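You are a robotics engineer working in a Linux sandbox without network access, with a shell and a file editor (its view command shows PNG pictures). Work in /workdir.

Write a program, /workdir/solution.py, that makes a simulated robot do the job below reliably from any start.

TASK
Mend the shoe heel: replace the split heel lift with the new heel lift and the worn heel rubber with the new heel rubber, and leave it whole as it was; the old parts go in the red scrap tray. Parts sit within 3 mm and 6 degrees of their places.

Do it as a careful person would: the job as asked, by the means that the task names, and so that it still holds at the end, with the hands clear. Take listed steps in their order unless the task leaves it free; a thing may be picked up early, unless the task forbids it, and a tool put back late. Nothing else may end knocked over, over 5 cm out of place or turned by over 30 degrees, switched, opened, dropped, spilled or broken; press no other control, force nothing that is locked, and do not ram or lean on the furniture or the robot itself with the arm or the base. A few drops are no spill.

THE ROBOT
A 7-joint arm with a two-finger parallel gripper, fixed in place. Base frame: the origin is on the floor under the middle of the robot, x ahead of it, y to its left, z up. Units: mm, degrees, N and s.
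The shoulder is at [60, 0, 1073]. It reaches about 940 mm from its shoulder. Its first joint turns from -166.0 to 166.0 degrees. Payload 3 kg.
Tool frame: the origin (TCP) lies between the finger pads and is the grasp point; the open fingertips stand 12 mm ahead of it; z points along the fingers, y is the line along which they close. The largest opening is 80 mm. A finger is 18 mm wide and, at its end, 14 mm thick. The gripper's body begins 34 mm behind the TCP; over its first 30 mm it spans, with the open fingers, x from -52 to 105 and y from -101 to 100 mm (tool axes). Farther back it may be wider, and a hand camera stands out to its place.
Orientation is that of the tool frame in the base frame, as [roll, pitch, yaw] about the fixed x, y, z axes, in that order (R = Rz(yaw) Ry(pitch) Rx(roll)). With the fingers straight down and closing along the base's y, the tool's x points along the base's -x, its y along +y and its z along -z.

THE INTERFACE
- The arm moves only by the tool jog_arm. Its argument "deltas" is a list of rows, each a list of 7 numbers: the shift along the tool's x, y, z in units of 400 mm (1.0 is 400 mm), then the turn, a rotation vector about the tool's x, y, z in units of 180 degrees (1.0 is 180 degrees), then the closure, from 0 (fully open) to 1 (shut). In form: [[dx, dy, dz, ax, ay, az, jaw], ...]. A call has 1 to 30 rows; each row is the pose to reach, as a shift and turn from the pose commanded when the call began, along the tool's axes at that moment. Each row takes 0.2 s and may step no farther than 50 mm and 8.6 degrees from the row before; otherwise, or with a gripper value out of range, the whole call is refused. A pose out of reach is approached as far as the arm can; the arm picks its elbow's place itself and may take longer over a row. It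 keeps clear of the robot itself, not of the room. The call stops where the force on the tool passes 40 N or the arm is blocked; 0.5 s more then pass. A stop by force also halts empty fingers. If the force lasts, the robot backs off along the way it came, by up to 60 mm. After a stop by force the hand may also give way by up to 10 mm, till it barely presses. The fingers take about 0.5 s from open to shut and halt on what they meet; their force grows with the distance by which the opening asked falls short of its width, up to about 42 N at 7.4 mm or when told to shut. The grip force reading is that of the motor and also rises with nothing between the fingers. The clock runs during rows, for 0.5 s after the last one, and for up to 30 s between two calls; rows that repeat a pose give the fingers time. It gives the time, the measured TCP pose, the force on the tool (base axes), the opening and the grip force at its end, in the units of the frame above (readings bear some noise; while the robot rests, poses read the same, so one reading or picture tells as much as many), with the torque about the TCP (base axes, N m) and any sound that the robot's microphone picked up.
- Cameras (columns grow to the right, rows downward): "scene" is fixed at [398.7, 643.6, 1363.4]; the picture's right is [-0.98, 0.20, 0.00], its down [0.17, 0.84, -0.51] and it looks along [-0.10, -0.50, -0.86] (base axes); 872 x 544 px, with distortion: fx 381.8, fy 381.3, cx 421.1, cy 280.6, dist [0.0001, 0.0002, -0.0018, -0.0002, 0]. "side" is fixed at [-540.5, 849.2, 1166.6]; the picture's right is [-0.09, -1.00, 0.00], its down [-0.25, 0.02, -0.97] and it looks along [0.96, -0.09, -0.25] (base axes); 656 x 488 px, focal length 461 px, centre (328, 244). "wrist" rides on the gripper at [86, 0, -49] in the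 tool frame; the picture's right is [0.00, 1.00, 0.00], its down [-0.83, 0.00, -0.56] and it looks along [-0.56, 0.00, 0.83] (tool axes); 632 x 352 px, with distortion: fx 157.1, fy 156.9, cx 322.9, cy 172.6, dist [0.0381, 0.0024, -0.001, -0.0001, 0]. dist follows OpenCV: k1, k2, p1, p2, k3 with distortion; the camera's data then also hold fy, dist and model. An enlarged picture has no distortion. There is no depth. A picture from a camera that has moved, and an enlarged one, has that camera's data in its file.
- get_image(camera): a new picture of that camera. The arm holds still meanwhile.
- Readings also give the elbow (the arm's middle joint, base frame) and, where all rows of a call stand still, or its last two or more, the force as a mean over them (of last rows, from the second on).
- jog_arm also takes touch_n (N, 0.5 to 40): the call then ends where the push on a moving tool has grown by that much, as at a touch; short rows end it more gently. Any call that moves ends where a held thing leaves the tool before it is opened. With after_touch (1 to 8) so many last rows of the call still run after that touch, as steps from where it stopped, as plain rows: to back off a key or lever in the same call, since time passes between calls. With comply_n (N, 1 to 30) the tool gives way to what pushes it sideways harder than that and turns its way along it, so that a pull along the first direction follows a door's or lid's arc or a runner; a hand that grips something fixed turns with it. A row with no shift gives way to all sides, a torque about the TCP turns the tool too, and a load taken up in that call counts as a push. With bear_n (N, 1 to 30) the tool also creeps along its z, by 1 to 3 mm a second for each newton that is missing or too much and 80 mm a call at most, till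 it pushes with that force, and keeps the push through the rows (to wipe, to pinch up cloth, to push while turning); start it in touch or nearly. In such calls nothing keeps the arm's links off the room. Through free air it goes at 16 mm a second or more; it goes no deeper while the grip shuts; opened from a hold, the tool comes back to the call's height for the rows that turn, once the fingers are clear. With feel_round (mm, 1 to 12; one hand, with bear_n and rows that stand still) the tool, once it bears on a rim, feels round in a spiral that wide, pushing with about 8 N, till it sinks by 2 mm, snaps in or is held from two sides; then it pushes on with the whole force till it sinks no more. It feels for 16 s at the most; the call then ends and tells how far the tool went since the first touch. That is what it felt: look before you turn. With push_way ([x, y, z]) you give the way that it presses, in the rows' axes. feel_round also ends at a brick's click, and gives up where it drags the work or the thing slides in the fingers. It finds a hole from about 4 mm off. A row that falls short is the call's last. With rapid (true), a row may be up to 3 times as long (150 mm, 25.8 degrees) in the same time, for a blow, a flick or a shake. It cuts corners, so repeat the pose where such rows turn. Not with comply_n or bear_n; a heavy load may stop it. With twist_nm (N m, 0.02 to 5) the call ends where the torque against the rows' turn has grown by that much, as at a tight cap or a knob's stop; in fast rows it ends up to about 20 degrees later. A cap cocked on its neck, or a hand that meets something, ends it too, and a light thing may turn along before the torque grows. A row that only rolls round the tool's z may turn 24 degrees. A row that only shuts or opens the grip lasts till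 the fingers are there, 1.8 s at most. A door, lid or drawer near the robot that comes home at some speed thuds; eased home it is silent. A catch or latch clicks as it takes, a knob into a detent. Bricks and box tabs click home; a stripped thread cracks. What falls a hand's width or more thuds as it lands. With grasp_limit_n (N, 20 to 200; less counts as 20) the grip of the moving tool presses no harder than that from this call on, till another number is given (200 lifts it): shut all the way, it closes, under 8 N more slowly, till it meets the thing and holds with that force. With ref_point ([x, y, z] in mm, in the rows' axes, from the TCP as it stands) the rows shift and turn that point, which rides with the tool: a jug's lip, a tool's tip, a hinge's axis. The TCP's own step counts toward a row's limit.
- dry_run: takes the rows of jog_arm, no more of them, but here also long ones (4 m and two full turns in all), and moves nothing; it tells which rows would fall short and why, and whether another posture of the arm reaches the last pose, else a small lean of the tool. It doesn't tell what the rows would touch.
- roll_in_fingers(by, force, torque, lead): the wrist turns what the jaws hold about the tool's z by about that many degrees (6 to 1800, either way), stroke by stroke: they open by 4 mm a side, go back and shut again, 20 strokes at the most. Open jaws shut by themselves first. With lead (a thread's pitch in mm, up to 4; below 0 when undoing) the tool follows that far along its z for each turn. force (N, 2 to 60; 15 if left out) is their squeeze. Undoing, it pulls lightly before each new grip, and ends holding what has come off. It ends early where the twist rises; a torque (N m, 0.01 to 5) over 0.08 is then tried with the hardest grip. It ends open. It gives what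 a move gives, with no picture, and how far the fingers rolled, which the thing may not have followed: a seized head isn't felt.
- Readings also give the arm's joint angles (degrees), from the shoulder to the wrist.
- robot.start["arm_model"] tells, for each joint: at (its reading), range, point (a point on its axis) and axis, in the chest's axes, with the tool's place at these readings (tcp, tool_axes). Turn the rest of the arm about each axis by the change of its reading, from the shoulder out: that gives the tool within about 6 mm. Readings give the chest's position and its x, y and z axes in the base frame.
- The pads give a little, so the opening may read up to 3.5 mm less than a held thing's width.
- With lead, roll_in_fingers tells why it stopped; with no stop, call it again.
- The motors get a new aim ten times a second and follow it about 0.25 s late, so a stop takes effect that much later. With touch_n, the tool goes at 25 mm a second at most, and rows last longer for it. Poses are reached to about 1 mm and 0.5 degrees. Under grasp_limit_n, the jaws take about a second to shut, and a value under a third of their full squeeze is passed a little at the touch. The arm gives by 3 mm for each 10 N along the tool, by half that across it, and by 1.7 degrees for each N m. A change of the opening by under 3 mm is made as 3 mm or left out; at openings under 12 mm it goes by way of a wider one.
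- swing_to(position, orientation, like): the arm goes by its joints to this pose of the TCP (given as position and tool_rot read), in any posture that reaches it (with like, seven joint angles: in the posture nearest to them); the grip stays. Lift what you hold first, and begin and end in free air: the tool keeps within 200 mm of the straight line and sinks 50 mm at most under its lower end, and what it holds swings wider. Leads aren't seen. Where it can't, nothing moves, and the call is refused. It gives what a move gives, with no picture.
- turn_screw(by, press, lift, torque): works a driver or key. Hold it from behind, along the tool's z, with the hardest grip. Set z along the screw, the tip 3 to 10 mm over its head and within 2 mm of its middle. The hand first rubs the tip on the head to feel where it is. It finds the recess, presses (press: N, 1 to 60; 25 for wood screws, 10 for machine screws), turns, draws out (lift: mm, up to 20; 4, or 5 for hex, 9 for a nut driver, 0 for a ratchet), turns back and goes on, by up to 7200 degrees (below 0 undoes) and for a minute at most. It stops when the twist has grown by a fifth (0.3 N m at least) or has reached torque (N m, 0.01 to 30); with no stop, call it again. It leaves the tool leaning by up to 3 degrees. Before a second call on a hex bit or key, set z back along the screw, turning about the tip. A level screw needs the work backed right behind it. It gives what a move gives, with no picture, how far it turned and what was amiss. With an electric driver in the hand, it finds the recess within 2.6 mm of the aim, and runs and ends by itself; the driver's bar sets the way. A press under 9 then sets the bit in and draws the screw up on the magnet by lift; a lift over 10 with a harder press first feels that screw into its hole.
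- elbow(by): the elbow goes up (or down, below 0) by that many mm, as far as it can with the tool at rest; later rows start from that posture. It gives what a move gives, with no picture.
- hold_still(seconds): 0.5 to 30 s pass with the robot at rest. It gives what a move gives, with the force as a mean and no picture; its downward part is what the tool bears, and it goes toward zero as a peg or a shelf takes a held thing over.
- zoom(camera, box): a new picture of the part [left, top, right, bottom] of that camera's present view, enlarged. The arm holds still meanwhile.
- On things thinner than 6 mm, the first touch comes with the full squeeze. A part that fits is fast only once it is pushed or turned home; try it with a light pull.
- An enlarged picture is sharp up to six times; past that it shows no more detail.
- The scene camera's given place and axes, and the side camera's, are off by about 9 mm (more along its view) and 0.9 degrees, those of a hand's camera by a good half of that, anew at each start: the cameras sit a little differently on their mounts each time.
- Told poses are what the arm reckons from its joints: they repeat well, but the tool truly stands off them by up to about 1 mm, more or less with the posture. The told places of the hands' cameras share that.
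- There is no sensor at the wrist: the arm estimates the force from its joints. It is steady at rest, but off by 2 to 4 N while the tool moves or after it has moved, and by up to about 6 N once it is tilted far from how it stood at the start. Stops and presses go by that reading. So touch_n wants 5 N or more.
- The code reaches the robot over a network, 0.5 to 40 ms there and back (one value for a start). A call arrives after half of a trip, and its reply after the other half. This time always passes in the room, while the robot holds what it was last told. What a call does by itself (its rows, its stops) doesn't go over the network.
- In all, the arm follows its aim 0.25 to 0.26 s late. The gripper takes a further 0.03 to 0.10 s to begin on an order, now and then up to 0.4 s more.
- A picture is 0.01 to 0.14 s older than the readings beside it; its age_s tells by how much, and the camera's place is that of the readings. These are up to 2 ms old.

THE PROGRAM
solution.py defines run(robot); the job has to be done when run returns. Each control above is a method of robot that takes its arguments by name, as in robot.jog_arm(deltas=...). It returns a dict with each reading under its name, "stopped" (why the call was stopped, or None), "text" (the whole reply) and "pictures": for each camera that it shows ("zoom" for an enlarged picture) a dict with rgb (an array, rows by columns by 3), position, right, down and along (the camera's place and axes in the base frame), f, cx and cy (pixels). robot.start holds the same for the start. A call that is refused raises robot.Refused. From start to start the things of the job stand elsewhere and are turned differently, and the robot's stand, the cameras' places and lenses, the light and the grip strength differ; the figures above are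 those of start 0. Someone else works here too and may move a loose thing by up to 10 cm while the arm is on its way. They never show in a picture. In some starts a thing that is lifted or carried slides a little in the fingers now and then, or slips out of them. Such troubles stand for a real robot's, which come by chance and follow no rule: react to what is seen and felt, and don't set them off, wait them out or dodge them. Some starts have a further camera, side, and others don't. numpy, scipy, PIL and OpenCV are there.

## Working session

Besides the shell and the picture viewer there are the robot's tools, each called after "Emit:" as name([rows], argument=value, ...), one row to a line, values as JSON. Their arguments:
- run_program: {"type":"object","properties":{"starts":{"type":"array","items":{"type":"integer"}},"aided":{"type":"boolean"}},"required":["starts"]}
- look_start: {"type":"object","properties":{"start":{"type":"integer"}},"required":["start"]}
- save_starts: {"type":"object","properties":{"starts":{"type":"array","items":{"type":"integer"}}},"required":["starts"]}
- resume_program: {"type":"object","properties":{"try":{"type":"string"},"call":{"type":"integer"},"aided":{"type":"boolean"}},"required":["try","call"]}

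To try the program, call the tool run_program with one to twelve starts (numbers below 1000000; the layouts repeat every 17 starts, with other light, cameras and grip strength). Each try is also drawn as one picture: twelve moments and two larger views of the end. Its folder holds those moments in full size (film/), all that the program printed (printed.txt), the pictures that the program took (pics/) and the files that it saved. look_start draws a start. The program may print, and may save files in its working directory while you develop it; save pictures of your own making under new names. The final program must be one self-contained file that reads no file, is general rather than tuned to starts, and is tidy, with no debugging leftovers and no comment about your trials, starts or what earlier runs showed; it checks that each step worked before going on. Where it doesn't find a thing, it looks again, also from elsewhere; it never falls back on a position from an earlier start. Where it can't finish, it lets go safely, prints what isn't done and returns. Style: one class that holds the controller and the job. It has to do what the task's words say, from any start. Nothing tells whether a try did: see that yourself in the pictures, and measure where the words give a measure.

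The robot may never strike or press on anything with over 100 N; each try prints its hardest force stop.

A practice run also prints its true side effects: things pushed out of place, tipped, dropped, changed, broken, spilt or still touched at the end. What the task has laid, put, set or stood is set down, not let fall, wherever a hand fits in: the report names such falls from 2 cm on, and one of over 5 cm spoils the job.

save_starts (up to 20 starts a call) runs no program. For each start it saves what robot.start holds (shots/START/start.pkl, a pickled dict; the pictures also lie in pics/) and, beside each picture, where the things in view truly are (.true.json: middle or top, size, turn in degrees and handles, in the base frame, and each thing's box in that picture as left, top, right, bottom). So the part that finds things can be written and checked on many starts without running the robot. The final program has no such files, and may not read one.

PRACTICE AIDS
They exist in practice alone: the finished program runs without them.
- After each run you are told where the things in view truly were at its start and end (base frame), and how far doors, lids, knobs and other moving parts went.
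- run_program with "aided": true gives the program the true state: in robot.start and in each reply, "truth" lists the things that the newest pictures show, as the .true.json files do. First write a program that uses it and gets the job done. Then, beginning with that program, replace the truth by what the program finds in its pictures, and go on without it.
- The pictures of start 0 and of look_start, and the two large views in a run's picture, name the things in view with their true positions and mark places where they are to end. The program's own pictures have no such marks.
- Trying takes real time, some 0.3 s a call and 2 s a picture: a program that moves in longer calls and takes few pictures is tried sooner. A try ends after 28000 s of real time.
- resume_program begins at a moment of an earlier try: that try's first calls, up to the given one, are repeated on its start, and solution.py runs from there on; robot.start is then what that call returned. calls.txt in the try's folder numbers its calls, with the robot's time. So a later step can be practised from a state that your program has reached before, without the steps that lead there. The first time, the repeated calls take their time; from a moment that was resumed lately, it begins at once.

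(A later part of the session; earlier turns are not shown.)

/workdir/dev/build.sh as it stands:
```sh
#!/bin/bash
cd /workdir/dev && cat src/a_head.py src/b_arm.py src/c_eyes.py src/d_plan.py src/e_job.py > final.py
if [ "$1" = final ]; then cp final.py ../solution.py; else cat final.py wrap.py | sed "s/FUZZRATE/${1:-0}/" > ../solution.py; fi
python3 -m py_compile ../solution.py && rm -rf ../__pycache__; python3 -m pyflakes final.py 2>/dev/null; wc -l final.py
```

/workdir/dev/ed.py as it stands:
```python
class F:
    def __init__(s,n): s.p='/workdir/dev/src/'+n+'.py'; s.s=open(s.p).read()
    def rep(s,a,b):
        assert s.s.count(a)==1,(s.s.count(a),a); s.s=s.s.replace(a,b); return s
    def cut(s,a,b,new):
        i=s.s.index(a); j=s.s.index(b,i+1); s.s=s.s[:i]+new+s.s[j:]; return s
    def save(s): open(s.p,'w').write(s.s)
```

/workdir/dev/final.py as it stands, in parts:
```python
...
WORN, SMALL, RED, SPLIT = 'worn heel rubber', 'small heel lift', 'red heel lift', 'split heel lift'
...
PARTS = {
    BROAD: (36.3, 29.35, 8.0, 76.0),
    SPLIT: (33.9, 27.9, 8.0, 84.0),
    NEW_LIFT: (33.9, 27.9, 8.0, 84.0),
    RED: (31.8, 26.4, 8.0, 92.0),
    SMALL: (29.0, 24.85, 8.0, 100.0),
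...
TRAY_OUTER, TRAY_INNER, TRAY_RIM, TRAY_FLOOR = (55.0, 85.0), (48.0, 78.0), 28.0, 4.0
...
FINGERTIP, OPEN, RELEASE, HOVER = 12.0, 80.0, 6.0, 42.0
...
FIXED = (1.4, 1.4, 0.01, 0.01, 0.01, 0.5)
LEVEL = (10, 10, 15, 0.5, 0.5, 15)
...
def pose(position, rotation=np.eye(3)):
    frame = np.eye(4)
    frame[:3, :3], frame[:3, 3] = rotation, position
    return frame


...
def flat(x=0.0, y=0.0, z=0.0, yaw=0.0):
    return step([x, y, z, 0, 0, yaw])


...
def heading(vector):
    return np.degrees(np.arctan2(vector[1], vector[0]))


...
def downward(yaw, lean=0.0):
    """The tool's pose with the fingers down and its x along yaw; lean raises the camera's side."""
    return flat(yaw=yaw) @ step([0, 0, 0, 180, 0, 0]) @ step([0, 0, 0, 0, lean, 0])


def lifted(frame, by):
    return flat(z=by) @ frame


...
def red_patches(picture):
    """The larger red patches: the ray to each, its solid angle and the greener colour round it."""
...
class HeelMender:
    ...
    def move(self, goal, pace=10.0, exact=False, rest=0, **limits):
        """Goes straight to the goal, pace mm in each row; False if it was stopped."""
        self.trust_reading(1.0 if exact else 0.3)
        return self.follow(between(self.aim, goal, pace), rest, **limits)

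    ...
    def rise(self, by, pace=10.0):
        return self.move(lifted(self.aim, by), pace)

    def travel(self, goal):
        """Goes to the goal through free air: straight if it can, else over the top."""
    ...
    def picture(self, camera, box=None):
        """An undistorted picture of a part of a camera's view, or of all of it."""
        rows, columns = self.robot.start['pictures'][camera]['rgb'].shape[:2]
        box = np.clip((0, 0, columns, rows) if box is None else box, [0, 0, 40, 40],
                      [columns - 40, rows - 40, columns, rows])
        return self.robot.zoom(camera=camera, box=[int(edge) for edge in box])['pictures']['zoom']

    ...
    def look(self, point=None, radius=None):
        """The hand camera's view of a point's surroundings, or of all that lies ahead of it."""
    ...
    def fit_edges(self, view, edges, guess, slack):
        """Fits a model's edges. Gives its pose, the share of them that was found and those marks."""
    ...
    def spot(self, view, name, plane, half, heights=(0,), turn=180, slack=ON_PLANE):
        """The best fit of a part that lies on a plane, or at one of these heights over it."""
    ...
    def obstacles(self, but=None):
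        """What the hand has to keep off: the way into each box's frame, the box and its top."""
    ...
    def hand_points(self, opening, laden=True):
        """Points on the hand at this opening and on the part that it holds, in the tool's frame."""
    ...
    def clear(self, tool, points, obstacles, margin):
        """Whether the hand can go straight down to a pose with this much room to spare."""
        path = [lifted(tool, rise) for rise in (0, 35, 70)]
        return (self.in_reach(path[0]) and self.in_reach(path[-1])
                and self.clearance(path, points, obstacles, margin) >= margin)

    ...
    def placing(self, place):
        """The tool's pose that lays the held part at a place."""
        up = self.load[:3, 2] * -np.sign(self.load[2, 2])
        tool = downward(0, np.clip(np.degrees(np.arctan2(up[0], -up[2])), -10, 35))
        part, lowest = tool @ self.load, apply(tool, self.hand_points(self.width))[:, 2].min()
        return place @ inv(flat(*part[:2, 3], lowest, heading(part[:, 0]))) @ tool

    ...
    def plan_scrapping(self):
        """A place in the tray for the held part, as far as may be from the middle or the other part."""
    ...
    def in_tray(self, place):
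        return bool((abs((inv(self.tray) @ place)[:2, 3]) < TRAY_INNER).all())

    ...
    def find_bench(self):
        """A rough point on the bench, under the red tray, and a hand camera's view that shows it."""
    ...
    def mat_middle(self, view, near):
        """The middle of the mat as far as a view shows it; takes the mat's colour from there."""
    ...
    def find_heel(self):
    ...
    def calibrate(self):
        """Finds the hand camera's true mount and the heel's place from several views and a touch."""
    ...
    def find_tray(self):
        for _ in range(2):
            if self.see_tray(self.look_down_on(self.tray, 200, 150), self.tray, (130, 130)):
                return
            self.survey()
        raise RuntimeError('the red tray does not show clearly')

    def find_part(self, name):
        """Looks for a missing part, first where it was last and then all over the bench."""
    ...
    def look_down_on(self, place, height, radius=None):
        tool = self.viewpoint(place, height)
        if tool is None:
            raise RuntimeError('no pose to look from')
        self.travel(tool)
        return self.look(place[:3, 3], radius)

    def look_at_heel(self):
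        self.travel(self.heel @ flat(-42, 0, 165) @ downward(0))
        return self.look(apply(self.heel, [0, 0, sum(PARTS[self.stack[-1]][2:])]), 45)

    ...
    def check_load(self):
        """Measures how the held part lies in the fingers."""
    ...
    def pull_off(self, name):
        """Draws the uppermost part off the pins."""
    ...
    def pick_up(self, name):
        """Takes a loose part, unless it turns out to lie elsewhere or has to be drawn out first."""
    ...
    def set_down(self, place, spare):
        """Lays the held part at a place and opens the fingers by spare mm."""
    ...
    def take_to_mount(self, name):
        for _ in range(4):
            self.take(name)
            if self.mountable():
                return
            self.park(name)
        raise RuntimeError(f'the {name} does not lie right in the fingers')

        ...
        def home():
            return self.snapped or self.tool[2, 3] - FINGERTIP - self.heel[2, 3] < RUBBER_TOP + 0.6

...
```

View /workdir/start0/pics/000_scene.png

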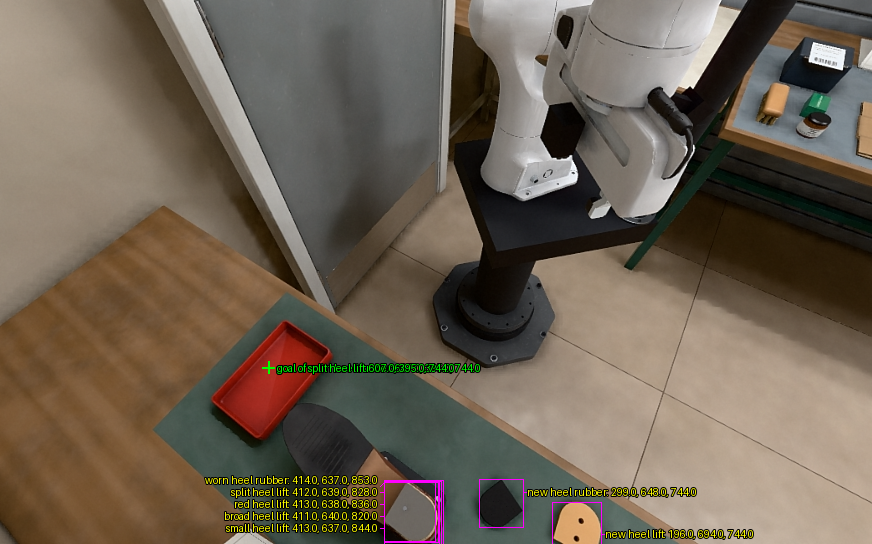

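```bash
cd /workdir; ls runs | tail -30; d=$(ls -d runs/011* | head -1); ls $d; sed -n 1,200p $d/log.txt | cut -c1-170
```

```text
005_start31
005_start32
006_start6
007_start1
007_start2
007_start3
007_start6
008_start1
008_start14
008_start15
008_start5
008_start7
008_start9
009_start15
010_start14
010_start3
010_start5
010_start9
011_start0
011_start11
011_start13
011_start22
011_start8
011_start9
012_start10
012_start12
012_start16
012_start19
012_start23
012_start4
calls.txt
film
film.png
log.txt
pics
printed.txt
solution.py
views.pkl
FIND_HEEL 
   truth broad lift (411.0 640.0 820.0 y-45.0 p-0.0 r0.0) new lift (196.0 694.0 744.0 y51.0 p0.0 r0.0) red lift (413.0 638.0 836.0 y-45.0 p-0.0 r0.0) small lift (413.0 63
   #3 t3 n11 (326.4 622.0 1026.7 y-113.2 p0.1 r0.2) F [-0.9, 0.5, -0.9] w 79.9 g 0.1 
   truth heel leaflet (542.0 805.0 873.0 y-38.0 p-0.0 r0.0)
 spot v1 worn heel rubber (333.8 640.7 844.9 y-113.1 p0.0 r0.0) -> [(414.7 629.8 845.3 y-45.5 p-0.0 r0.1) 0.96] 6.3s
CALIBRATE 
   #5 t11 n6 (0.3 -0.7 190.0 y-89.8 p-0.1 r0.2) F [-0.8, 0.3, 0.6] w 79.9 g 0.1 
   truth red scrap tray (302.2 -27.5 16.7 y0.5 p0.0 r0.0)
 spot v2 worn heel rubber (-0.0 -0.0 108.0 y-0.0 p0.0 r0.0) -> [(-3.9 -10.2 117.5 y0.4 p-0.0 r-0.1) 0.64] 0.3s
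   #7 t14 n9 (-27.8 28.4 175.2 y-45.3 p0.1 r0.1) F [-0.1, 0.3, 0.0] w 79.9 g 0.1 
 spot v3 worn heel rubber (-0.0 -0.0 108.0 y-0.0 p0.0 r0.0) -> [(0.7 2.4 106.7 y0.4 p-0.0 r-0.1) 0.93] 0.1s
   #9 t17 n15 (-0.4 0.1 169.7 y44.9 p0.1 r-0.2) F [-1.5, -0.1, 0.1] w 79.9 g 0.1 
 spot v4 worn heel rubber (-0.0 -0.0 108.0 y-0.0 p0.0 r0.0) -> [(-3.2 9.3 106.7 y0.4 p-0.1 r-0.1) 0.99] 0.1s
   #11 t20 n9 (0.5 0.0 164.8 y0.3 p-0.1 r-0.1) F [0.2, -0.1, 0.0] w 79.9 g 0.0 
 spot v5 worn heel rubber (-0.0 -0.0 108.0 y-0.0 p0.0 r0.0) -> [(0.3 7.2 106.9 y0.4 p0.1 r0.0) 0.86] 0.2s
   #13 t21 n4 (-45.3 0.5 165.1 y-0.1 p0.1 r0.3) F [-0.5, -0.5, 0.4] w 79.9 g 0.1 
 spot v6 worn heel rubber (-0.0 -0.0 108.0 y-0.0 p0.0 r0.0) -> [(-0.1 6.6 106.4 y0.4 p-0.0 r0.1) 0.97] 0.1s
 FEEL_TOP 17 25
    #15 t23 n3 (-40.7 -2.7 166.9 y-1.0 p0.1 r0.3) F [-0.6, -0.5, 0.4] w 0.0 g 32.7 
    #16 t25 n6 (16.7 0.0 159.8 y0.1 p-0.2 r-0.1) F [-1.4, 0.1, -0.7] w 0.0 g 32.1 
    #17 t28 n20 t=9 (17.2 -0.1 133.4 y0.1 p-0.1 r-0.0) F [-0.7, 0.4, 1.5] w 0.0 g 32.4 stopped in row 12: touch
    #18 t29 n1 (17.4 0.0 138.3 y0.1 p-0.2 r-0.1) F [-0.2, 0.0, -0.5] w 0.0 g 32.4 
    #19 t31 n20 t=9 (17.4 0.0 133.3 y0.1 p-0.1 r-0.1) F [-0.5, -0.4, 1.4] w 0.0 g 32.0 stopped in row 10: touch
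   #20 t32 n4 (17.1 0.6 164.6 y0.1 p-0.1 r-0.1) F [-0.2, -0.5, -0.3] w 0.0 g 32.6 
   #21 t34 n3 (16.7 0.4 164.9 y0.1 p0.5 r0.1) F [-0.2, 0.0, 0.5] w 79.9 g 0.1 
heel [414.31, 635.77, 739.15] -44.559843662379905 mount [-4.4, 2.3, -3.2] [-0.09, 0.28, -0.37] mat [-0.17, -0.1, 4.27]
SURVEY 
   #22 t37 n10 (249.3 -19.7 270.9 y0.1 p0.4 r0.1) F [-0.9, -0.5, 0.1] w 79.9 g 0.1 
   #24 t39 n7 (89.4 -0.2 270.2 y-0.0 p0.2 r-0.2) F [-0.5, 0.3, 0.6] w 79.9 g 0.0 
   #26 t42 n15 (-100.5 -19.2 270.0 y-89.9 p0.1 r-0.1) F [0.0, 1.3, -0.7] w 79.9 g 0.0 
 matches v7 leaflet [[215.0, -10.0], [21 -> [[0.97 (-32.0 124.0 0.0 y7.0 p0.0 r0.0)]] 0.6s
 matches v8 leaflet [[215.0, -10.0], [21 -> [[0.96 (-24.0 126.0 0.0 y7.0 p0.0 r0.0)]] 0.6s
 matches v9 leaflet [[215.0, -10.0], [21 -> [[0.95 (-18.0 128.0 0.0 y7.0 p0.0 r0.0)]] 0.6s
 matches v7 tray [[55.0, -85.0], [55. -> [[1.84 (304.0 -36.0 28.0 y-0.0 p0.0 r0.0)]] 0.3s
 matches v7 tray [[55.0, -85.0], [55. -> [[1.85 (304.0 -36.0 28.0 y-0.0 p0.0 r0.0)]] 0.1s
 spot v7 new heel lift (0.0 -0.0 0.0 y-0.0 p0.0 r0.0) -> [(-201.4 -110.6 0.0 y94.9 p0.0 r0.1) 0.94] 2.0s
 spot v8 new heel lift (0.0 -0.0 0.0 y-0.0 p0.0 r0.0) -> [(-199.2 -109.9 -0.0 y95.5 p0.0 r0.0) 0.93] 2.1s
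 spot v9 new heel lift (0.0 -0.0 0.0 y-0.0 p0.0 r0.0) -> [(-196.1 -107.4 -0.0 y95.9 p0.0 r-0.0) 0.77] 2.2s
 spot v7 new heel rubber (0.0 -0.0 0.0 y-0.0 p0.0 r0.0) -> [(-94.6 -74.8 -0.0 y-113.8 p-0.0 r0.0) 0.93] 1.8s
 spot v8 new heel rubber (0.0 -0.0 0.0 y-0.0 p0.0 r0.0) -> [(-92.6 -73.6 -0.0 y-113.8 p0.0 r0.0) 0.96] 2.1s
 spot v9 new heel rubber (0.0 -0.0 0.0 y-0.0 p0.0 r0.0) -> [(-90.4 -72.3 0.0 y-114.0 p0.0 r-0.0) 1.00] 1.8s
SCRAP worn heel rubber
 PULL_OFF worn heel rubber
    #28 t60 n15 (-42.2 0.6 165.6 y-0.2 p-0.1 r0.3) F [-0.8, 1.0, 0.4] w 79.9 g 0.1 
  uppermost v10 [small heel lift worn heel rubber] -> [worn heel rubber (-0.1 -0.0 107.7 y-0.1 p-0.0 r0.1)] 0.1s
    #30 t61 n3 (-42.2 0.6 165.6 y-0.2 p-0.1 r0.3) F [-0.8, 1.0, 0.4] w 62.9 g 0.1 
    #31 t62 n2 (2.0 0.1 165.1 y-0.2 p0.0 r0.1) F [-0.7, -1.0, -0.3] w 62.9 g 0.1 
    #32 t63 n3 (1.2 0.2 136.1 y-0.2 p0.1 r0.0) F [-0.7, 0.5, 0.2] w 62.9 g 0.0 
    #33 t65 n8 t=10.0 (2.3 -0.5 121.6 y-0.2 p0.1 r0.0) F [0.6, 1.1, 0.5] w 62.9 g 0.1 
    #34 t67 n3 (2.2 0.1 121.6 y0.1 p0.1 r-0.1) F [0.6, 1.2, 0.6] w 46.2 g 42.4 
    #35 t68 n5 (2.2 -0.1 129.4 y0.1 p0.1 r-0.1) F [-0.5, 1.3, 0.2] w 46.2 g 41.9 heard: pop
    #36 t70 n4 (2.6 0.2 147.0 y0.1 p-0.3 r0.1) F [-0.4, -0.3, 0.1] w 46.2 g 42.2 
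 FIND_TRAY 
    #37 t72 n10 (249.0 -36.6 199.1 y0.1 p-0.1 r-0.2) F [-0.4, 1.4, -0.2] w 46.2 g 42.3 
    truth worn rubber (246.1 -36.6 191.9 y-0.4 p0.0 r0.0)
  matches v11 tray [[55.0, -85.0], [55. -> [[1.85 (304.0 -36.0 28.0 y-0.0 p0.0 r0.0)]] 0.1s
  matches v11 tray [[55.0, -85.0], [55. -> [[1.84 (304.0 -37.2 28.0 y-0.0 p0.0 r0.0)]] 0.1s
 plan_scrapping  -> (304.0 -1.2 4.0 y-45.0 p0.0 r0.0) 0.3s
 SET_DOWN (304.0 -1.2 4.0 y-45.0 p0.0 r0.0) 6.00
    #39 t75 n9 (306.1 -2.7 87.5 y-44.6 p0.1 r-0.2) F [-0.3, 0.3, 0.6] w 46.2 g 41.5 
  CHECK_LOAD 
     truth worn rubber (304.4 -0.3 79.9 y-45.4 p0.0 r0.0)
   fit v12 worn heel rubber (304.6 -1.4 74.0 y-44.7 p-0.0 r0.1) -> [(304.8 -1.4 73.9 y-45.0 p-0.5 r-0.3) 0.72] 0.0s
   spot v12 worn heel rubber (304.6 -1.4 74.0 y-44.7 p-0.0 r0.1) -> [(304.8 -1.4 73.9 y-44.9 p-0.5 r-0.3) 0.71] 0.2s
   spot v12 worn heel rubber (305.4 -2.1 73.6 y-44.7 p12.0 r0.2) -> [(304.8 -1.4 73.9 y-45.0 p-0.4 r-0.3) 0.71] 0.2s
   spot v12 worn heel rubber (304.0 -0.7 74.6 y-44.6 p-12.0 r0.1) -> [(304.8 -1.4 73.9 y-44.9 p-0.5 r-0.3) 0.71] 0.2s
   spot v12 worn heel rubber (306.2 -2.9 73.5 y-44.8 p25.0 r0.2) -> [(296.9 1.1 65.0 y-43.5 p2.2 r-1.0) 0.51] 0.2s
   spot v12 worn heel rubber (303.4 -0.1 75.4 y-44.6 p-25.0 r0.1) -> [(304.1 -1.5 81.5 y-43.9 p-24.0 r-1.3) 0.40] 0.2s
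   spot v12 worn heel rubber (307.2 -3.8 73.6 y-44.9 p40.0 r0.2) -> [(312.3 -3.7 76.3 y-20.8 p37.1 r-11.5) 0.15] 0.2s
   spot v12 worn heel rubber (302.9 0.3 76.6 y-44.5 p-40.0 r0.1) -> [(297.6 6.3 83.6 y-44.4 p-44.4 r-1.2) 0.28] 0.1s
   spot v12 worn heel rubber (308.1 -4.7 74.1 y-45.1 p55.0 r0.3) -> [(301.4 -6.3 60.0 y9.9 p43.3 r-29.7) 0.17] 0.2s
   spot v12 worn heel rubber (302.6 0.6 77.9 y-44.4 p-55.0 r0.1) -> [(297.9 6.6 85.1 y-44.3 p-53.8 r0.5) 0.29] 0.2s
   load [-0.3, -0.1, -0.2, -0.5, 0.5, -0.4]
    #41 t78 n3 (305.6 -2.2 62.9 y-44.6 p0.5 r-0.0) F [-0.6, 1.1, -0.2] w 46.2 g 41.5 
    #42 t80 n7 t=10.0 (305.2 -2.8 31.6 y-44.6 p0.5 r-0.0) F [-1.6, 0.8, -0.1] w 46.2 g 42.1 
    #43 t83 n11 t=10.0 (305.4 -2.6 17.4 y-44.6 p0.4 r-0.0) F [-1.7, 1.0, 2.7] w 46.2 g 41.7 
    #44 t84 n3 (305.1 -2.5 16.4 y-44.6 p0.4 r-0.0) F [-1.4, 1.1, 1.6] w 52.4 g 0.0 
    #45 t86 n8 (305.7 -3.3 86.1 y-44.6 p0.4 r-0.0) F [-1.2, -0.2, -0.5] w 52.4 g 0.0 
   #46 t88 n9 (249.4 -37.1 129.9 y-0.1 p0.1 r0.1) F [-0.6, -0.2, 0.6] w 52.4 g 0.2 
   truth worn rubber (304.4 1.1 8.9 y-45.4 p0.0 r0.0) red scrap tray (307.7 -34.9 4.9 y-0.4 p0.0 r0.0) red scrap tray (307.7 -34.9 14.9 y-0.4 p0.0 r0.0)
 matches v13 tray [[55.0, -85.0], [55. -> [[1.63 (304.0 -37.2 28.0 y-0.0 p0.0 r0.0)]] 0.1s
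 matches v13 tray [[55.0, -85.0], [55. -> [[1.63 (305.2 -34.8 28.0 y-0.0 p0.0 r0.0)]] 0.1s
 spot v13 worn heel rubber (305.2 -34.8 4.0 y-0.0 p0.0 r0.0) -> [(304.3 0.1 4.0 y-45.0 p0.0 r-0.0) 0.97] 0.3s
PARK small heel lift
 PULL_OFF small heel lift
    #48 t92 n14 (-42.2 -0.4 165.4 y-0.1 p0.1 r-0.0) F [0.6, 0.2, -0.7] w 52.4 g 0.0 
  uppermost v14 [red heel lift small heel lift] -> [small heel lift (-0.2 0.2 100.1 y-0.1 p-0.4 r-0.0)] 0.1s
    #50 t93 n3 (-42.1 -0.4 165.5 y-0.1 p0.1 r-0.0) F [0.5, 0.2, -0.7] w 65.3 g 0.1 
    #51 t94 n2 (1.2 -0.2 165.6 y-0.0 p-0.0 r-0.0) F [-2.4, -0.1, -0.3] w 65.3 g 0.0 
    #52 t96 n4 (1.5 0.1 127.6 y-0.0 p-0.0 r-0.0) F [-1.0, -0.2, -0.1] w 65.3 g 0.1 
    #53 t98 n7 t=10.0 (2.4 0.3 114.2 y-0.0 p-0.0 r-0.0) F [-1.1, 0.2, -0.3] w 65.3 g 0.0 
    #54 t99 n3 (2.3 0.2 114.1 y-0.0 p-0.0 r-0.0) F [-1.0, 0.2, -0.3] w 48.6 g 42.2 
    #55 t100 n4 (2.1 0.1 122.0 y-0.1 p0.0 r-0.0) F [-0.4, 0.3, -2.1] w 48.6 g 41.6 
    #56 t102 n5 (2.4 0.3 147.0 y-0.1 p0.0 r-0.0) F [-1.2, -0.3, -1.2] w 48.6 g 42.1 
 plan_parking  -> (-165.0 -10.0 0.0 y-45.0 p0.0 r0.0) 0.4s
   #57 t105 n12 (-203.9 -49.7 125.8 y45.2 p-0.4 r-0.0) F [-0.6, 0.4, 0.4] w 48.6 g 41.8 
   truth small lift (-207.3 -52.2 115.9 y44.6 p0.0 r0.0)
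 SET_DOWN (-165.0 -10.0 0.0 y-45.0 p0.0 r0.0) 14
    #59 t109 n15 (-163.3 -12.5 84.0 y-44.6 p0.1 r-0.0) F [-1.1, -0.1, -0.4] w 48.6 g 42.2 
  CHECK_LOAD 
     truth small lift (-165.9 -8.7 74.9 y-44.4 p0.0 r0.0)
   fit v16 small heel lift (-165.3 -10.7 70.0 y-44.6 p0.1 r0.1) -> [(-165.5 -10.8 69.6 y-44.5 p-0.4 r0.1) 0.72] 0.0s
   spot v16 small heel lift (-165.3 -10.7 70.0 y-44.6 p0.1 r0.1) -> [(-165.5 -10.8 69.6 y-44.5 p-0.4 r0.2) 0.72] 0.2s
   spot v16 small heel lift (-164.5 -11.5 69.6 y-44.7 p12.1 r0.1) -> [(-178.3 3.4 63.2 y-68.5 p8.1 r-1.0) 0.40] 0.2s
   spot v16 small heel lift (-166.1 -10.0 70.6 y-44.6 p-11.9 r0.1) -> [(-165.6 -10.6 69.4 y-44.6 p-0.6 r0.1) 0.71] 0.2s
   spot v16 small heel lift (-163.6 -12.4 69.4 y-44.7 p25.1 r0.1) -> [(-162.5 -13.2 68.3 y-56.1 p23.3 r7.7) 0.35] 0.3s
   spot v16 small heel lift (-166.7 -9.4 71.5 y-44.6 p-24.9 r0.1) -> [(-171.6 -4.2 77.1 y-43.1 p-26.0 r-0.4) 0.25] 0.1s
   spot v16 small heel lift (-162.6 -13.5 69.6 y-44.7 p40.1 r0.1) -> [(-176.8 -2.6 63.5 y-19.4 p38.0 r-12.7) 0.35] 0.2s
   spot v16 small heel lift (-167.3 -8.8 72.8 y-44.6 p-39.9 r0.1) -> [(-166.4 -8.4 76.5 y-44.6 p-36.4 r0.6) 0.29] 0.1s
   spot v16 small heel lift (-161.6 -14.5 70.1 y-44.8 p55.1 r0.1) -> [(-170.8 0.3 51.7 y-53.0 p57.2 r3.1) 0.32] 0.2s
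   spot v16 small heel lift (-167.6 -8.5 74.2 y-44.5 p-54.9 r0.1) -> [(-166.3 -7.7 76.6 y-44.3 p-44.5 r2.7) 0.25] 0.1s
   load [-0.7, -0.2, -1.0, 0.1, 0.5, 0.2]
    #61 t112 n3 (-162.6 -12.0 60.2 y-45.1 p0.0 r-0.0) F [-0.2, -0.3, -0.1] w 48.6 g 41.5 
    #62 t113 n7 t=10.0 (-163.0 -11.5 28.9 y-45.1 p0.5 r0.1) F [-1.0, 0.2, 0.2] w 48.6 g 42.2 
    #63 t116 n11 t=10.0 (-163.0 -11.2 14.2 y-45.1 p0.4 r0.0) F [-0.8, 0.0, 2.4] w 48.6 g 42.1 
    #64 t118 n3 (-162.9 -11.3 13.2 y-45.1 p0.4 r0.0) F [-0.9, 0.1, -0.1] w 62.6 g 0.0 
    #65 t119 n7 (-162.7 -12.0 82.9 y-45.1 p0.4 r0.1) F [-0.7, -1.0, -0.3] w 62.6 g 0.2 
PARK red heel lift
 PULL_OFF red heel lift
    #66 t122 n9 (-42.2 -0.5 165.4 y-0.0 p-0.1 r0.1) F [-1.2, 0.4, -0.6] w 62.6 g 0.2 
    truth small lift (-165.9 -7.3 4.9 y-45.4 p0.0 r0.0)
  uppermost v17 [split heel lift red heel lift] -> [red heel lift (-0.4 0.5 91.5 y-0.0 p0.1 r0.1)] 0.1s
    #68 t123 n3 (-42.3 -0.5 165.2 y-0.0 p-0.1 r0.1) F [-1.2, 0.4, -0.6] w 68.6 g 0.1 
    #69 t124 n2 (1.4 0.4 165.0 y-0.0 p-0.1 r0.1) F [-0.5, -0.2, -0.7] w 68.6 g 0.1 
    #70 t126 n5 (1.6 0.9 119.8 y-0.0 p-0.1 r0.1) F [-1.4, 0.7, 1.1] w 68.6 g 0.1 
    #71 t128 n7 t=10.0 (1.7 0.1 106.0 y-0.0 p0.3 r-0.2) F [-1.1, 0.6, 1.2] w 68.6 g 0.0 
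    #72 t129 n3 (1.7 0.1 106.0 y-0.0 p0.3 r-0.2) F [-1.1, 0.5, 1.2] w 51.6 g 42.3 
    #73 t130 n4 (1.3 -0.1 114.2 y-0.0 p0.3 r-0.2) F [-1.5, 0.7, 0.1] w 51.6 g 42.1 
    #74 t132 n7 (1.6 0.2 147.0 y-0.0 p0.3 r-0.2) F [-1.3, 0.0, -0.5] w 51.6 g 41.8 
 plan_parking  -> (15.0 -115.0 0.0 y-90.0 p0.0 r0.0) 0.5s
   #75 t135 n9 (-40.2 -115.2 125.6 y-0.1 p-0.1 r-0.2) F [0.5, -0.7, 0.4] w 51.6 g 42.3 
   truth red lift (-45.1 -114.3 115.9 y-0.4 p0.0 r0.0)
 SET_DOWN (15.0 -115.0 0.0 y-90.0 p0.0 r0.0) 14
    #77 t139 n15 (15.0 -117.1 84.5 y-89.7 p0.5 r-0.0) F [-0.9, 0.8, 0.1] w 51.6 g 41.9 
  CHECK_LOAD 
     truth red lift (15.7 -111.9 74.9 y-90.4 p0.0 r0.0)
   fit v19 red heel lift (15.1 -115.3 70.6 y-89.7 p0.2 r-0.2) -> [(14.7 -115.1 69.7 y-89.7 p-0.5 r-0.0) 0.75] 0.0s
   spot v19 red heel lift (15.1 -115.3 70.6 y-89.7 p0.2 r-0.2) -> [(14.7 -115.1 69.7 y-89.7 p-0.5 r-0.1) 0.74] 0.3s
   spot v19 red heel lift (15.1 -116.4 70.3 y-89.7 p12.2 r-0.2) -> [(14.7 -115.1 69.7 y-89.7 p-0.5 r-0.0) 0.73] 0.3s
   spot v19 red heel lift (15.1 -114.3 71.1 y-89.7 p-11.8 r-0.2) -> [(14.7 -115.1 69.7 y-89.7 p-0.5 r-0.0) 0.75] 0.2s
   spot v19 red heel lift (15.1 -117.6 70.2 y-89.7 p25.2 r-0.2) -> [(16.8 -136.6 74.0 y-77.1 p26.0 r-8.5) 0.31] 0.2s
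   spot v19 red heel lift (15.1 -113.4 71.9 y-89.6 p-24.8 r-0.2) -> [(15.4 -110.9 73.8 y-90.4 p-16.9 r1.0) 0.28] 0.1s
   spot v19 red heel lift (15.1 -119.0 70.4 y-89.7 p40.2 r-0.1) -> [(14.5 -133.5 75.1 y-114.6 p35.3 r13.0) 0.25] 0.1s
   spot v19 red heel lift (15.1 -112.6 73.1 y-89.6 p-39.8 r-0.1) -> [(18.6 -108.8 71.9 y-89.7 p-40.5 r-1.4) 0.28] 0.1s
   spot v19 red heel lift (15.1 -120.3 71.0 y-89.7 p55.2 r-0.1) -> [(20.5 -116.8 57.0 y-137.9 p46.6 r23.9) 0.13] 0.1s
   spot v19 red heel lift (15.0 -112.1 74.4 y-89.6 p-54.8 r-0.1) -> [(15.7 -115.3 79.9 y-89.4 p-43.9 r4.3) 0.26] 0.1s
   load [-0.3, -0.1, -1.3, -0.1, 1.0, -0.0]
    #79 t141 n3 (15.3 -117.1 59.4 y-90.2 p0.6 r-0.0) F [-0.7, 0.0, 1.3] w 51.6 g 42.1 
    #80 t143 n7 t=10.0 (14.9 -117.2 28.2 y-89.8 p0.9 r-0.2) F [-0.4, -0.8, 0.3] w 51.6 g 41.9 
    #81 t146 n11 t=10.0 (14.9 -116.5 14.6 y-89.8 p0.8 r-0.2) F [-1.3, -0.1, 3.1] w 51.6 g 41.7 
    #82 t147 n3 (15.4 -117.6 13.4 y-89.9 p1.0 r0.2) F [-0.9, 0.7, 0.3] w 65.6 g 0.0 
    #83 t149 n8 (15.5 -117.1 83.6 y-89.9 p1.1 r0.2) F [-0.6, 0.4, 0.2] w 65.6 g 0.0 
SCRAP split heel lift
 PULL_OFF split heel lift
    #84 t154 n21 (-41.9 0.8 164.2 y0.2 p0.1 r-0.0) F [-1.4, -1.5, -0.6] w 65.6 g 0.1 
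    truth red lift (15.0 -111.2 4.9 y-90.4 p0.0 r0.0)
  uppermost v20 [broad heel lift split heel lift] -> [split heel lift (-0.8 0.4 83.9 y-0.0 p0.9 r0.0)] 0.1s
    #86 t156 n3 (-41.9 0.5 165.1 y0.1 p0.1 r-0.0) F [-0.9, -1.1, -1.1] w 71.8 g 0.1 
    #87 t157 n2 (0.4 0.4 165.1 y0.2 p0.0 r-0.1) F [-2.0, 0.9, -0.2] w 71.8 g 0.0 
    #88 t158 n6 (0.9 0.8 111.6 y0.1 p0.1 r-0.1) F [-1.3, 0.0, 1.4] w 71.8 g 0.0 
    #89 t160 n7 t=10.0 (1.2 0.3 97.5 y0.1 p0.1 r-0.0) F [-1.1, 0.6, 0.7] w 71.8 g 0.0 
    #90 t162 n3 (1.4 0.4 97.6 y-0.3 p-0.3 r0.2) F [-1.0, 0.8, 1.1] w 55.1 g 41.9 
    #91 t163 n5 (1.5 0.6 105.8 y-0.3 p-0.2 r0.2) F [-0.1, 0.1, -0.2] w 55.1 g 42.0 
    #92 t165 n9 (1.5 0.4 146.6 y-0.0 p0.0 r0.0) F [-0.5, -0.3, -1.9] w 55.1 g 41.8 
 FIND_TRAY 
    #93 t168 n10 (250.2 -34.6 200.8 y-0.0 p0.0 r0.0) F [-0.3, 0.0, -0.5] w 55.1 g 41.8 
    truth split lift (244.0 -34.5 191.9 y-0.4 p0.0 r0.0)
  matches v21 tray [[55.0, -85.0], [55. -> [[1.72 (309.2 -34.8 28.0 y-0.0 p0.0 r0.0)]] 0.1s
  matches v21 tray [[55.0, -85.0], [55. -> [[1.75 (306.8 -34.8 28.0 y-0.0 p0.0 r0.0)]] 0.1s
 plan_scrapping  -> (301.8 -70.8 4.0 y45.0 p0.0 r0.0) 3.4s
 SET_DOWN (301.8 -70.8 4.0 y45.0 p0.0 r0.0) 6.00
    #95 t175 n15 (303.9 -69.0 87.8 y44.5 p-0.2 r0.1) F [-0.9, 0.7, -1.0] w 55.1 g 42.3 
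  CHECK_LOAD 
     truth split lift (300.3 -73.1 78.9 y43.6 p0.0 r0.0)
   fit v22 split heel lift (302.5 -70.6 74.4 y44.8 p0.1 r0.1) -> [(303.4 -69.9 74.7 y44.4 p-0.4 r0.1) 0.83] 0.0s
   load [1.0, -0.1, 0.2, 0.1, 0.2, -0.0]
    #97 t176 n3 (301.9 -70.3 62.6 y45.0 p0.1 r0.3) F [-0.5, -0.4, -0.3] w 55.1 g 42.1 
    #98 t178 n7 t=10.0 (302.3 -70.0 31.2 y45.0 p0.1 r0.2) F [0.1, -0.3, -1.5] w 55.1 g 42.4 
    #99 t181 n11 t=10.0 (302.7 -69.6 18.0 y45.4 p0.0 r0.1) F [-0.7, -0.4, 3.8] w 55.1 g 42.2 
    #100 t182 n3 (302.4 -69.5 16.4 y45.4 p-0.0 r0.0) F [0.3, 0.8, 2.2] w 61.0 g 0.1 
    #101 t184 n7 (302.4 -70.1 86.2 y45.3 p-0.0 r0.1) F [-0.6, 0.5, -1.9] w 61.0 g 0.0 
   #102 t187 n13 (251.9 -34.6 130.4 y0.3 p0.3 r-0.1) F [-0.5, -0.8, -0.9] w 61.0 g 0.0 
   truth split lift (300.3 -74.5 8.9 y44.6 p0.0 r0.0) worn rubber (305.8 -0.3 8.9 y-45.4 p0.0 r0.0) red scrap tray (309.8 -37.1 4.9 y-0.4 p0.0 r0.0) red scrap tray (309.8
 matches v23 tray [[55.0, -85.0], [55. -> [[1.51 (306.8 -38.8 28.0 y-0.0 p0.0 r0.0)]] 0.1s
 matches v23 tray [[55.0, -85.0], [55. -> [[1.54 (308.0 -36.4 28.0 y-0.0 p0.0 r0.0)]] 0.1s
 spot v23 split heel lift (308.0 -36.4 4.0 y-0.0 p0.0 r0.0) -> [(302.4 -72.0 4.0 y45.4 p0.1 r-0.0) 0.86] 0.5s
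REFIT new heel lift
 PUT_ON new heel lift
  PICK_UP new heel lift
   plan_grasp new heel lift (-201.4 -110.6 0.0 y94.9 p0.0 r0.1) -> [(-201.6 -108.6 13.2 y94.9 p0.0 r-0.1) 73.80] 0.1s
     #104 t189 n3 (251.8 -34.7 130.4 y-0.1 p0.3 r-0.1) F [-0.7, -0.7, -1.2] w 74.0 g 0.0 
     #105 t194 n22 (-201.8 -109.1 83.2 y95.2 p0.0 r-0.1) F [-1.4, 0.0, 0.2] w 74.0 g 0.1 
   spot v24 new heel lift (-201.4 -110.6 0.0 y94.9 p0.0 r0.1) -> [(-197.0 -107.9 0.0 y95.8 p-0.3 r0.0) 1.00] 0.1s
  PICK_UP new heel lift
   plan_grasp new heel lift (-197.0 -107.9 0.0 y95.8 p-0.3 r0.0) -> [(-197.2 -105.9 13.2 y95.8 p-0.3 r-0.0) 73.80] 0.1s
     #107 t196 n3 (-201.8 -109.1 83.4 y95.2 p0.0 r-0.1) F [-1.4, 0.0, 0.2] w 74.0 g 0.1 
     #108 t197 n3 (-196.9 -106.9 83.6 y95.7 p0.0 r-0.1) F [-1.5, 0.3, 0.3] w 74.0 g 0.1 
   spot v25 new heel lift (-197.0 -107.9 0.0 y95.8 p-0.3 r0.0) -> [(-197.2 -108.0 0.1 y95.8 p-0.4 r0.0) 1.00] 0.1s
     #110 t200 n12 t=10.0 (-197.5 -105.9 25.0 y95.7 p-0.5 r0.1) F [-1.6, 0.4, -0.5] w 74.0 g 0.1 
     #111 t201 n6 t=10.0 (-197.4 -105.9 13.2 y95.7 p-0.5 r0.2) F [-1.9, 0.8, -0.6] w 74.0 g 0.0 
```

```bash
cd /workdir/dev; cat > /tmp/e1.py <<'EOF'
import sys; sys.path.insert(0,'/workdir/dev')
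from ed import F
F('a_head').rep("""        self.aim, self.opening = self.tool, OPEN
""","""        self.home, self.aim, self.opening = self.tool, self.tool, OPEN
""").save()

F('e_job').cut("    def find_bench(self):","            picture = self.picture('wrist')",'''    def find_bench(self):
        """A rough point on the bench, under the red tray, and a hand camera's view that shows it."""
        bearing = self.bearing(self.home)
        if self.tool is not self.home:
            self.rise(max(0, self.home[2, 3] - self.tool[2, 3]))
            self.travel(self.home)
        seen = red_patches(self.picture('scene'))
        for shift, yaw in ((0, 0), (120, 50), (-120, 100), (120, 150), (-120, 200)):
            if yaw:
                aside = flat(yaw=bearing)[:3, 1] * shift
                self.travel(pose(self.home[:3, 3] + aside) @ downward(bearing + 100 + yaw))
''').cut("    def find_heel(self):","    def calibrate(self):",'''    def find_heel(self):
        """Finds the worn rubber from high over the mat, and then again from over the rubber."""
        middle, view = self.find_bench()
        seat, heights = PARTS[WORN][3], range(-45, 46, 15)
        for turn in (180, 180, 220, 140):
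            middle = self.mat_middle(view, middle)
            over = pose(middle) @ flat(yaw=self.bearing(pose(middle)) + turn)
            self.travel(over @ flat(20, 0, 290) @ downward(0))
            view = self.look()
            self.mat_middle(view, middle)
            place, score, _ = self.spot(view, WORN, over @ flat(z=seat), (190, 330), heights, slack=LEVEL)
            if score < 0.5:
                continue
            self.travel(pose([*place[:2, 3], middle[2] + 290], over[:3, :3]) @ flat(-20) @ downward(0))
            place, score, _ = self.spot(self.look(place[:3, 3], 80), WORN, place, (35, 35),
                                        range(-30, 31, 10), 7.5, LEVEL)
            if score > 0.65 and abs(place[2, 3] - seat - middle[2]) < 60:
                self.heel = flat(*place[:2, 3], place[2, 3] - seat, heading(place[:, 0]))
                return
        raise RuntimeError('the heel is not in sight')

''').cut("    def take(self, name):","    def set_down(self",'''    def locate(self, name):
        if name not in (self.held, *self.stack, *self.lying):
            self.find_part(name)

    def take(self, name):
        """Gets a part into the fingers from wherever it is."""
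        for _ in range(8):
            self.locate(name)
            if name in self.stack:
                self.pull_off(name)
            elif name in self.lying:
                self.pick_up(name)
            if self.held == name:
                return
        raise RuntimeError(f'the {name} could not be picked up')

''').rep("""        self.move(lifted(tool, 70), 8.0)
        self.check_load()""","""        self.move(lifted(tool, HOVER), 8.0)
        self.check_load()""").rep("""        self.travel(lifted(self.placing(place), 70))
        self.check_load()
        tool = self.placing(place)
        self.move(lifted(tool, 45), 10.0)
""","""        self.travel(lifted(self.placing(place), HOVER))
        self.check_load()
        tool = self.placing(place)
        self.move(lifted(tool, HOVER), 10.0)
""").rep("view = self.look_down_on(place, 125, 75)","view = self.look_down_on(place, 85, 75)"
).cut("    def scrap(self, name):","        view = self.look_down_on(self.tray, 130, 110)",'''    def carry_to_tray(self):
        """Brings the held part along the near side of the shoe, low over the mat."""
        x, _, z = (inv(self.heel) @ self.tool)[:3, 3]
        for x, z in ((x, z), ((inv(self.heel) @ self.tray)[0, 3] - 105, HOVER + 20)):
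            tool = self.heel @ flat(x, -120, z) @ downward(-90)
            if self.clear(tool, self.hand_points(self.width), self.obstacles(), 18):
                self.travel(tool)

    def scrap(self, name):
        """Lays a part in the tray, unless it is there already, and sees that it lies there."""
        self.locate(name)
        if not self.scrapped(name):
            self.find_tray()
            self.take(name)
            self.carry_to_tray()
            self.set_down(self.plan_scrapping(), RELEASE)
''').rep("""        if name not in self.lying or not self.in_tray(self.lying[name]):
            raise RuntimeError(f'the {name} is not in the tray')""","""        if not self.scrapped(name):
            raise RuntimeError(f'the {name} is not in the tray')"""
).rep("""        self.take_to_mount(name)
        pins, share, _ = self.fit_edges(self.look_at_heel(), pin_edges, self.heel, FIXED)
        pins, seat = pins if share > 0.5 else self.heel, PARTS[name][3]
""","""        pins, share, _ = self.fit_edges(self.look_at_heel(), pin_edges, self.heel, FIXED)
        pins, seat = pins if share > 0.5 else self.heel, PARTS[name][3]
        self.take_to_mount(name)
""").rep("""        if name != self.held and name not in self.lying:
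            self.find_part(name)
""","""        self.locate(name)
""").save()

F('d_plan').rep("""        other = next((name for name, place in self.lying.items() if self.in_tray(place)), None)
""","""        other = next(filter(self.scrapped, self.lying), None)
""").rep("range(-135, 46, 15)","range(-90, 46, 15)").rep("""    def in_tray(self, place):
        return bool((abs((inv(self.tray) @ place)[:2, 3]) < TRAY_INNER).all())
""","""    def scrapped(self, name):
        return name in self.lying and (abs((inv(self.tray) @ self.lying[name])[:2, 3]) < TRAY_INNER).all()
""").save()
EOF
python3 /tmp/e1.py; ./build.sh 0; grep -n "in_tray" final.py; grep -n "left the tool\|not in the fingers" ../runs/0{05,06,07,08,09,10,11}*/log.txt | cut -c1-220 | head -50
```

```text
1210 final.py
701:        other = next((name for name, place in self.lying.items() if self.in_tray(place)), None)
714:    def in_tray(self, place):
1063:        if name not in self.lying or not self.in_tray(self.lying[name]):
1074:        if name not in self.lying or not self.in_tray(self.lying[name]):
../runs/008_start14/log.txt:202:   !! the new heel rubber is not in the fingers
../runs/008_start14/log.txt:203:  !! the new heel rubber is not in the fingers
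../runs/008_start14/log.txt:204: !! the new heel rubber is not in the fingers
../runs/008_start14/log.txt:271:     #175 t292 n9 (-60.0 -102.1 84.4 y-89.7 p-0.1 r0.0) F [-1.1, 1.0, -1.6] w 0.0 g 29.0 stopped in row 9: the held thing left the tool
../runs/008_start14/log.txt:274:    !! the red heel lift is not in the fingers
../runs/008_start14/log.txt:275:   !! the red heel lift is not in the fingers
../runs/008_start14/log.txt:276:  !! the red heel lift is not in the fingers
../runs/008_start14/log.txt:277: !! the red heel lift is not in the fingers
../runs/008_start15/log.txt:221:   !! the new heel rubber is not in the fingers
../runs/008_start15/log.txt:222:  !! the new heel rubber is not in the fingers
../runs/008_start15/log.txt:223: !! the new heel rubber is not in the fingers
../runs/008_start15/log.txt:291:   !! the red heel lift is not in the fingers
../runs/008_start15/log.txt:292:  !! the red heel lift is not in the fingers
../runs/008_start15/log.txt:293: !! the red heel lift is not in the fingers
../runs/008_start5/log.txt:126:    #80 t126 n4 (-191.6 -10.4 63.6 y0.1 p-4.4 r-0.1) F [-1.6, -0.2, -0.1] w 0.0 g 32.5 stopped in row 4: the held thing left the tool
../runs/010_start14/log.txt:321:    #203 t339 n8 (-45.5 -2.5 162.9 y0.3 p-0.2 r0.2) F [-0.8, 1.3, -2.2] w 0.0 g 29.3 heard: thud stopped in row 6: the held thing left the tool
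../runs/010_start14/log.txt:322:  !! the new heel rubber is not in the fingers
../runs/010_start14/log.txt:323: !! the new heel rubber is not in the fingers
../runs/010_start9/log.txt:131:    #82 t141 n7 t=10.0 (-44.1 -102.8 29.0 y-89.9 p0.4 r-0.0) F [-0.1, -0.2, 1.7] w 0.0 g 24.8 stopped in row 7: the held thing left the tool
../runs/010_start9/log.txt:132:  !! the red heel lift is not in the fingers
../runs/010_start9/log.txt:133: !! the red heel lift is not in the fingers
../runs/010_start9/log.txt:151:  !! the red heel lift is not in the fingers
../runs/010_start9/log.txt:152: !! the red heel lift is not in the fingers
../runs/011_start11/log.txt:315:   !! the new heel rubber is not in the fingers
../runs/011_start11/log.txt:316:  !! the new heel rubber is not in the fingers
../runs/011_start11/log.txt:317: !! the new heel rubber is not in the fingers
../runs/011_start22/log.txt:326:   !! the new heel rubber is not in the fingers
../runs/011_start22/log.txt:327:  !! the new heel rubber is not in the fingers
../runs/011_start22/log.txt:328: !! the new heel rubber is not in the fingers
../runs/011_start9/log.txt:114:    #77 t130 n15 (-67.8 -100.7 100.5 y-54.4 p-0.0 r-0.3) F [-0.2, 0.2, 1.3] w 0.0 g 24.4 heard: thud stopped in row 8: the held thing left the tool
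../runs/011_start9/log.txt:115:  !! the red heel lift is not in the fingers
../runs/011_start9/log.txt:116: !! the red heel lift is not in the fingersTraceback (most recent call last):
  File "/tmp/e1.py", line 3, in <module>
    F('a_head').rep("""        self.aim, self.opening = self.tool, OPEN
    ~~~~~~~~~~~~~~~^^^^^^^^^^^^^^^^^^^^^^^^^^^^^^^^^^^^^^^^^^^^^^^^^^^^
    ""","""        self.home, self.aim, self.opening = self.tool, self.tool, OPEN
    ^^^^^^^^^^^^^^^^^^^^^^^^^^^^^^^^^^^^^^^^^^^^^^^^^^^^^^^^^^^^^^^^^^^^^^^^^^^^^
    """).save()
    ^^^^
  File "/workdir/dev/ed.py", line 4, in rep
    assert s.s.count(a)==1,(s.s.count(a),a); s.s=s.s.replace(a,b); return s
           ^^^^^^^^^^^^^^^
AssertionError: (0, '        self.aim, self.opening = self.tool, OPEN\n')
grep: ../runs/005*/log.txt: No such file or directory
grep: ../runs/009*/log.txt: No such file or directory
```

```bash
cd /workdir/dev; sed -i "s/^F('a_head').rep/F('b_arm').rep/" /tmp/e1.py; python3 /tmp/e1.py; ./build.sh 0; grep -n "in_tray" final.py; sed -n 300,325p ../runs/011_start11/log.txt | cut -c1-200;  sed -n 318,330p ../runs/011_start22/log.txt | cut -c1-200; sed -n 140,153p ../runs/010_start9/log.txt | cut -c1-200
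```

```text
1232 final.py
    #174 t316 n3 (1.7 0.7 97.0 y-0.0 p0.1 r0.4) F [0.4, 1.3, -0.4] w 69.2 g 0.2 
    #175 t318 n6 (1.6 -0.7 148.0 y-0.0 p-0.4 r0.4) F [-1.9, -0.1, -2.9] w 69.2 g 0.0 
   #176 t319 n4 (-41.6 0.4 164.4 y-0.1 p0.1 r-0.1) F [-1.4, 0.1, -0.8] w 69.2 g 0.1 
   truth new lift (-3.9 0.8 88.2 y-0.0 p0.0 r0.0)
 uppermost v39 [broad heel lift new heel lift] -> [new heel lift (-0.2 0.3 84.4 y-0.1 p-0.1 r0.0)] 0.1s
MAKE_HANDY new heel rubber
 PARK new heel rubber
  PICK_UP new heel rubber
   plan_grasp new heel rubber (-184.3 -102.4 -0.0 y170.0 p-0.1 r-0.0) -> [(-186.3 -102.0 13.2 y-10.0 p0.1 r-0.0) 64.60] 0.1s
     #178 t321 n3 (-41.7 0.5 164.4 y-0.1 p0.0 r-0.1) F [-1.5, 0.2, -0.9] w 64.2 g 0.1 
     #179 t323 n8 (-186.0 -102.0 82.9 y-10.0 p0.0 r0.1) F [-1.4, 0.5, -0.5] w 64.2 g 0.0 
   spot v40 new heel rubber (-184.3 -102.4 -0.0 y170.0 p-0.1 r-0.0) -> [(-185.3 -103.5 0.0 y170.8 p-0.1 r-0.0) 1.00] 0.0s
     #181 t326 n12 t=10.0 (-187.3 -103.5 25.1 y-9.0 p0.1 r0.2) F [-1.9, 2.3, -1.7] w 64.2 g 0.1 
     #182 t328 n6 t=10.0 (-187.2 -103.2 13.1 y-9.0 p0.1 r0.2) F [-2.0, 1.6, -0.7] w 64.2 g 0.1 
     #183 t329 n3 (-187.3 -103.2 13.1 y-9.0 p0.1 r0.2) F [-2.1, 1.5, -0.3] w 0.0 g 21.4 
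   !! the new heel rubber is not in the fingers
  !! the new heel rubber is not in the fingers
 !! the new heel rubber is not in the fingers
BACK_OFF 
   #184 t331 n3 (-187.3 -103.2 13.1 y-9.0 p0.1 r0.2) F [-1.9, 1.5, -0.5] w 60.8 g 0.1 
   #185 t334 n16 (-187.3 -104.0 164.5 y-9.0 p0.1 r0.2) F [-1.2, 2.0, -1.4] w 60.8 g 0.1 
   #186 t336 n3 (-187.3 -103.9 164.8 y-9.1 p0.1 r-0.1) F [-0.3, 1.9, -1.2] w 79.8 g 0.0 
MAKE_HANDY new heel rubber
 FIND_PART new heel rubber
    #187 t337 n4 (-241.8 -103.6 190.0 y-0.0 p0.1 r-0.1) F [-1.4, -0.6, -1.0] w 79.8 g 0.1 
    truth new rubber (-143.2 -15.4 4.2 y169.0 p0.0 r0.0)
  PICK_UP new heel rubber
   plan_grasp new heel rubber (-270.0 -85.0 0.0 y0.0 p0.0 r0.0) -> [(-268.0 -85.0 13.2 y0.0 p0.0 r0.0) 64.60] 0.1s
     #196 t331 n3 (-42.0 -0.2 164.8 y-0.1 p-0.2 r-0.0) F [0.4, -1.7, -0.7] w 63.2 g 0.0 
     #197 t333 n10 (-267.8 -84.7 82.9 y-0.1 p-0.2 r-0.0) F [0.2, -0.8, -0.5] w 63.2 g 0.0 
   spot v44 new heel rubber (-270.0 -85.0 0.0 y0.0 p0.0 r0.0) -> [(-273.4 -84.7 0.0 y-1.4 p0.1 r-0.0) 1.00] 0.1s
     #199 t336 n12 t=10.0 (-271.5 -83.8 25.6 y-1.6 p-0.2 r0.1) F [0.1, -1.8, 0.6] w 63.2 g 0.0 
     #200 t338 n7 t=10.0 (-271.5 -84.5 13.1 y-1.6 p-0.1 r0.1) F [0.2, -1.7, 0.7] w 63.2 g 0.1 
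     #201 t340 n3 (-271.8 -84.6 13.4 y-1.6 p0.3 r-0.0) F [-0.1, -1.5, 0.2] w 0.0 g 21.1 
   !! the new heel rubber is not in the fingers
  !! the new heel rubber is not in the fingers
 !! the new heel rubber is not in the fingers
BACK_OFF 
   #202 t341 n3 (-271.8 -84.6 13.4 y-1.6 p0.3 r-0.0) F [-0.1, -1.5, 0.2] w 60.6 g 0.0 
    #86 t151 n15 (-98.6 -102.8 190.2 y-0.1 p0.0 r-0.1) F [0.3, -0.5, 0.8] w 80.1 g 0.2 
    truth red lift (-44.6 -94.9 3.9 y-90.1 p0.0 r0.0)
  spot v20 red heel lift (-44.1 -102.8 0.0 y0.0 p0.0 r0.0) -> [(-43.9 -97.3 -0.0 y-90.2 p0.0 r0.0) 0.96] 1.5s
 PICK_UP red heel lift
  plan_grasp red heel lift (-43.9 -97.3 -0.0 y-90.2 p0.0 r0.0) -> [(-43.9 -99.3 13.2 y-90.2 p0.0 r-0.0) 70.80] 0.1s
    #88 t154 n3 (-98.6 -102.8 190.2 y-0.2 p0.0 r-0.1) F [0.4, -0.5, 0.8] w 71.0 g 0.0 
    #89 t157 n15 (-44.4 -98.7 83.6 y-90.2 p0.2 r-0.1) F [-1.1, -0.6, 0.8] w 71.0 g 0.0 
  spot v21 red heel lift (-43.9 -97.3 -0.0 y-90.2 p0.0 r0.0) -> [(-43.4 -98.1 -0.1 y-90.0 p0.1 r0.1) 1.00] 0.1s
    #91 t160 n12 t=10.0 (-44.0 -100.4 25.1 y-90.1 p0.2 r-0.1) F [0.0, 0.4, 1.6] w 71.0 g 0.0 
    #92 t162 n6 t=10.0 (-42.9 -100.0 12.9 y-90.1 p0.2 r-0.1) F [-0.3, -0.1, 1.8] w 71.0 g 0.0 
    #93 t164 n3 (-42.9 -100.2 12.9 y-90.1 p0.2 r-0.1) F [-0.1, 0.2, 1.8] w 0.0 g 25.4 
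  !! the red heel lift is not in the fingers
 !! the red heel lift is not in the fingers
BACK_OFF 
```

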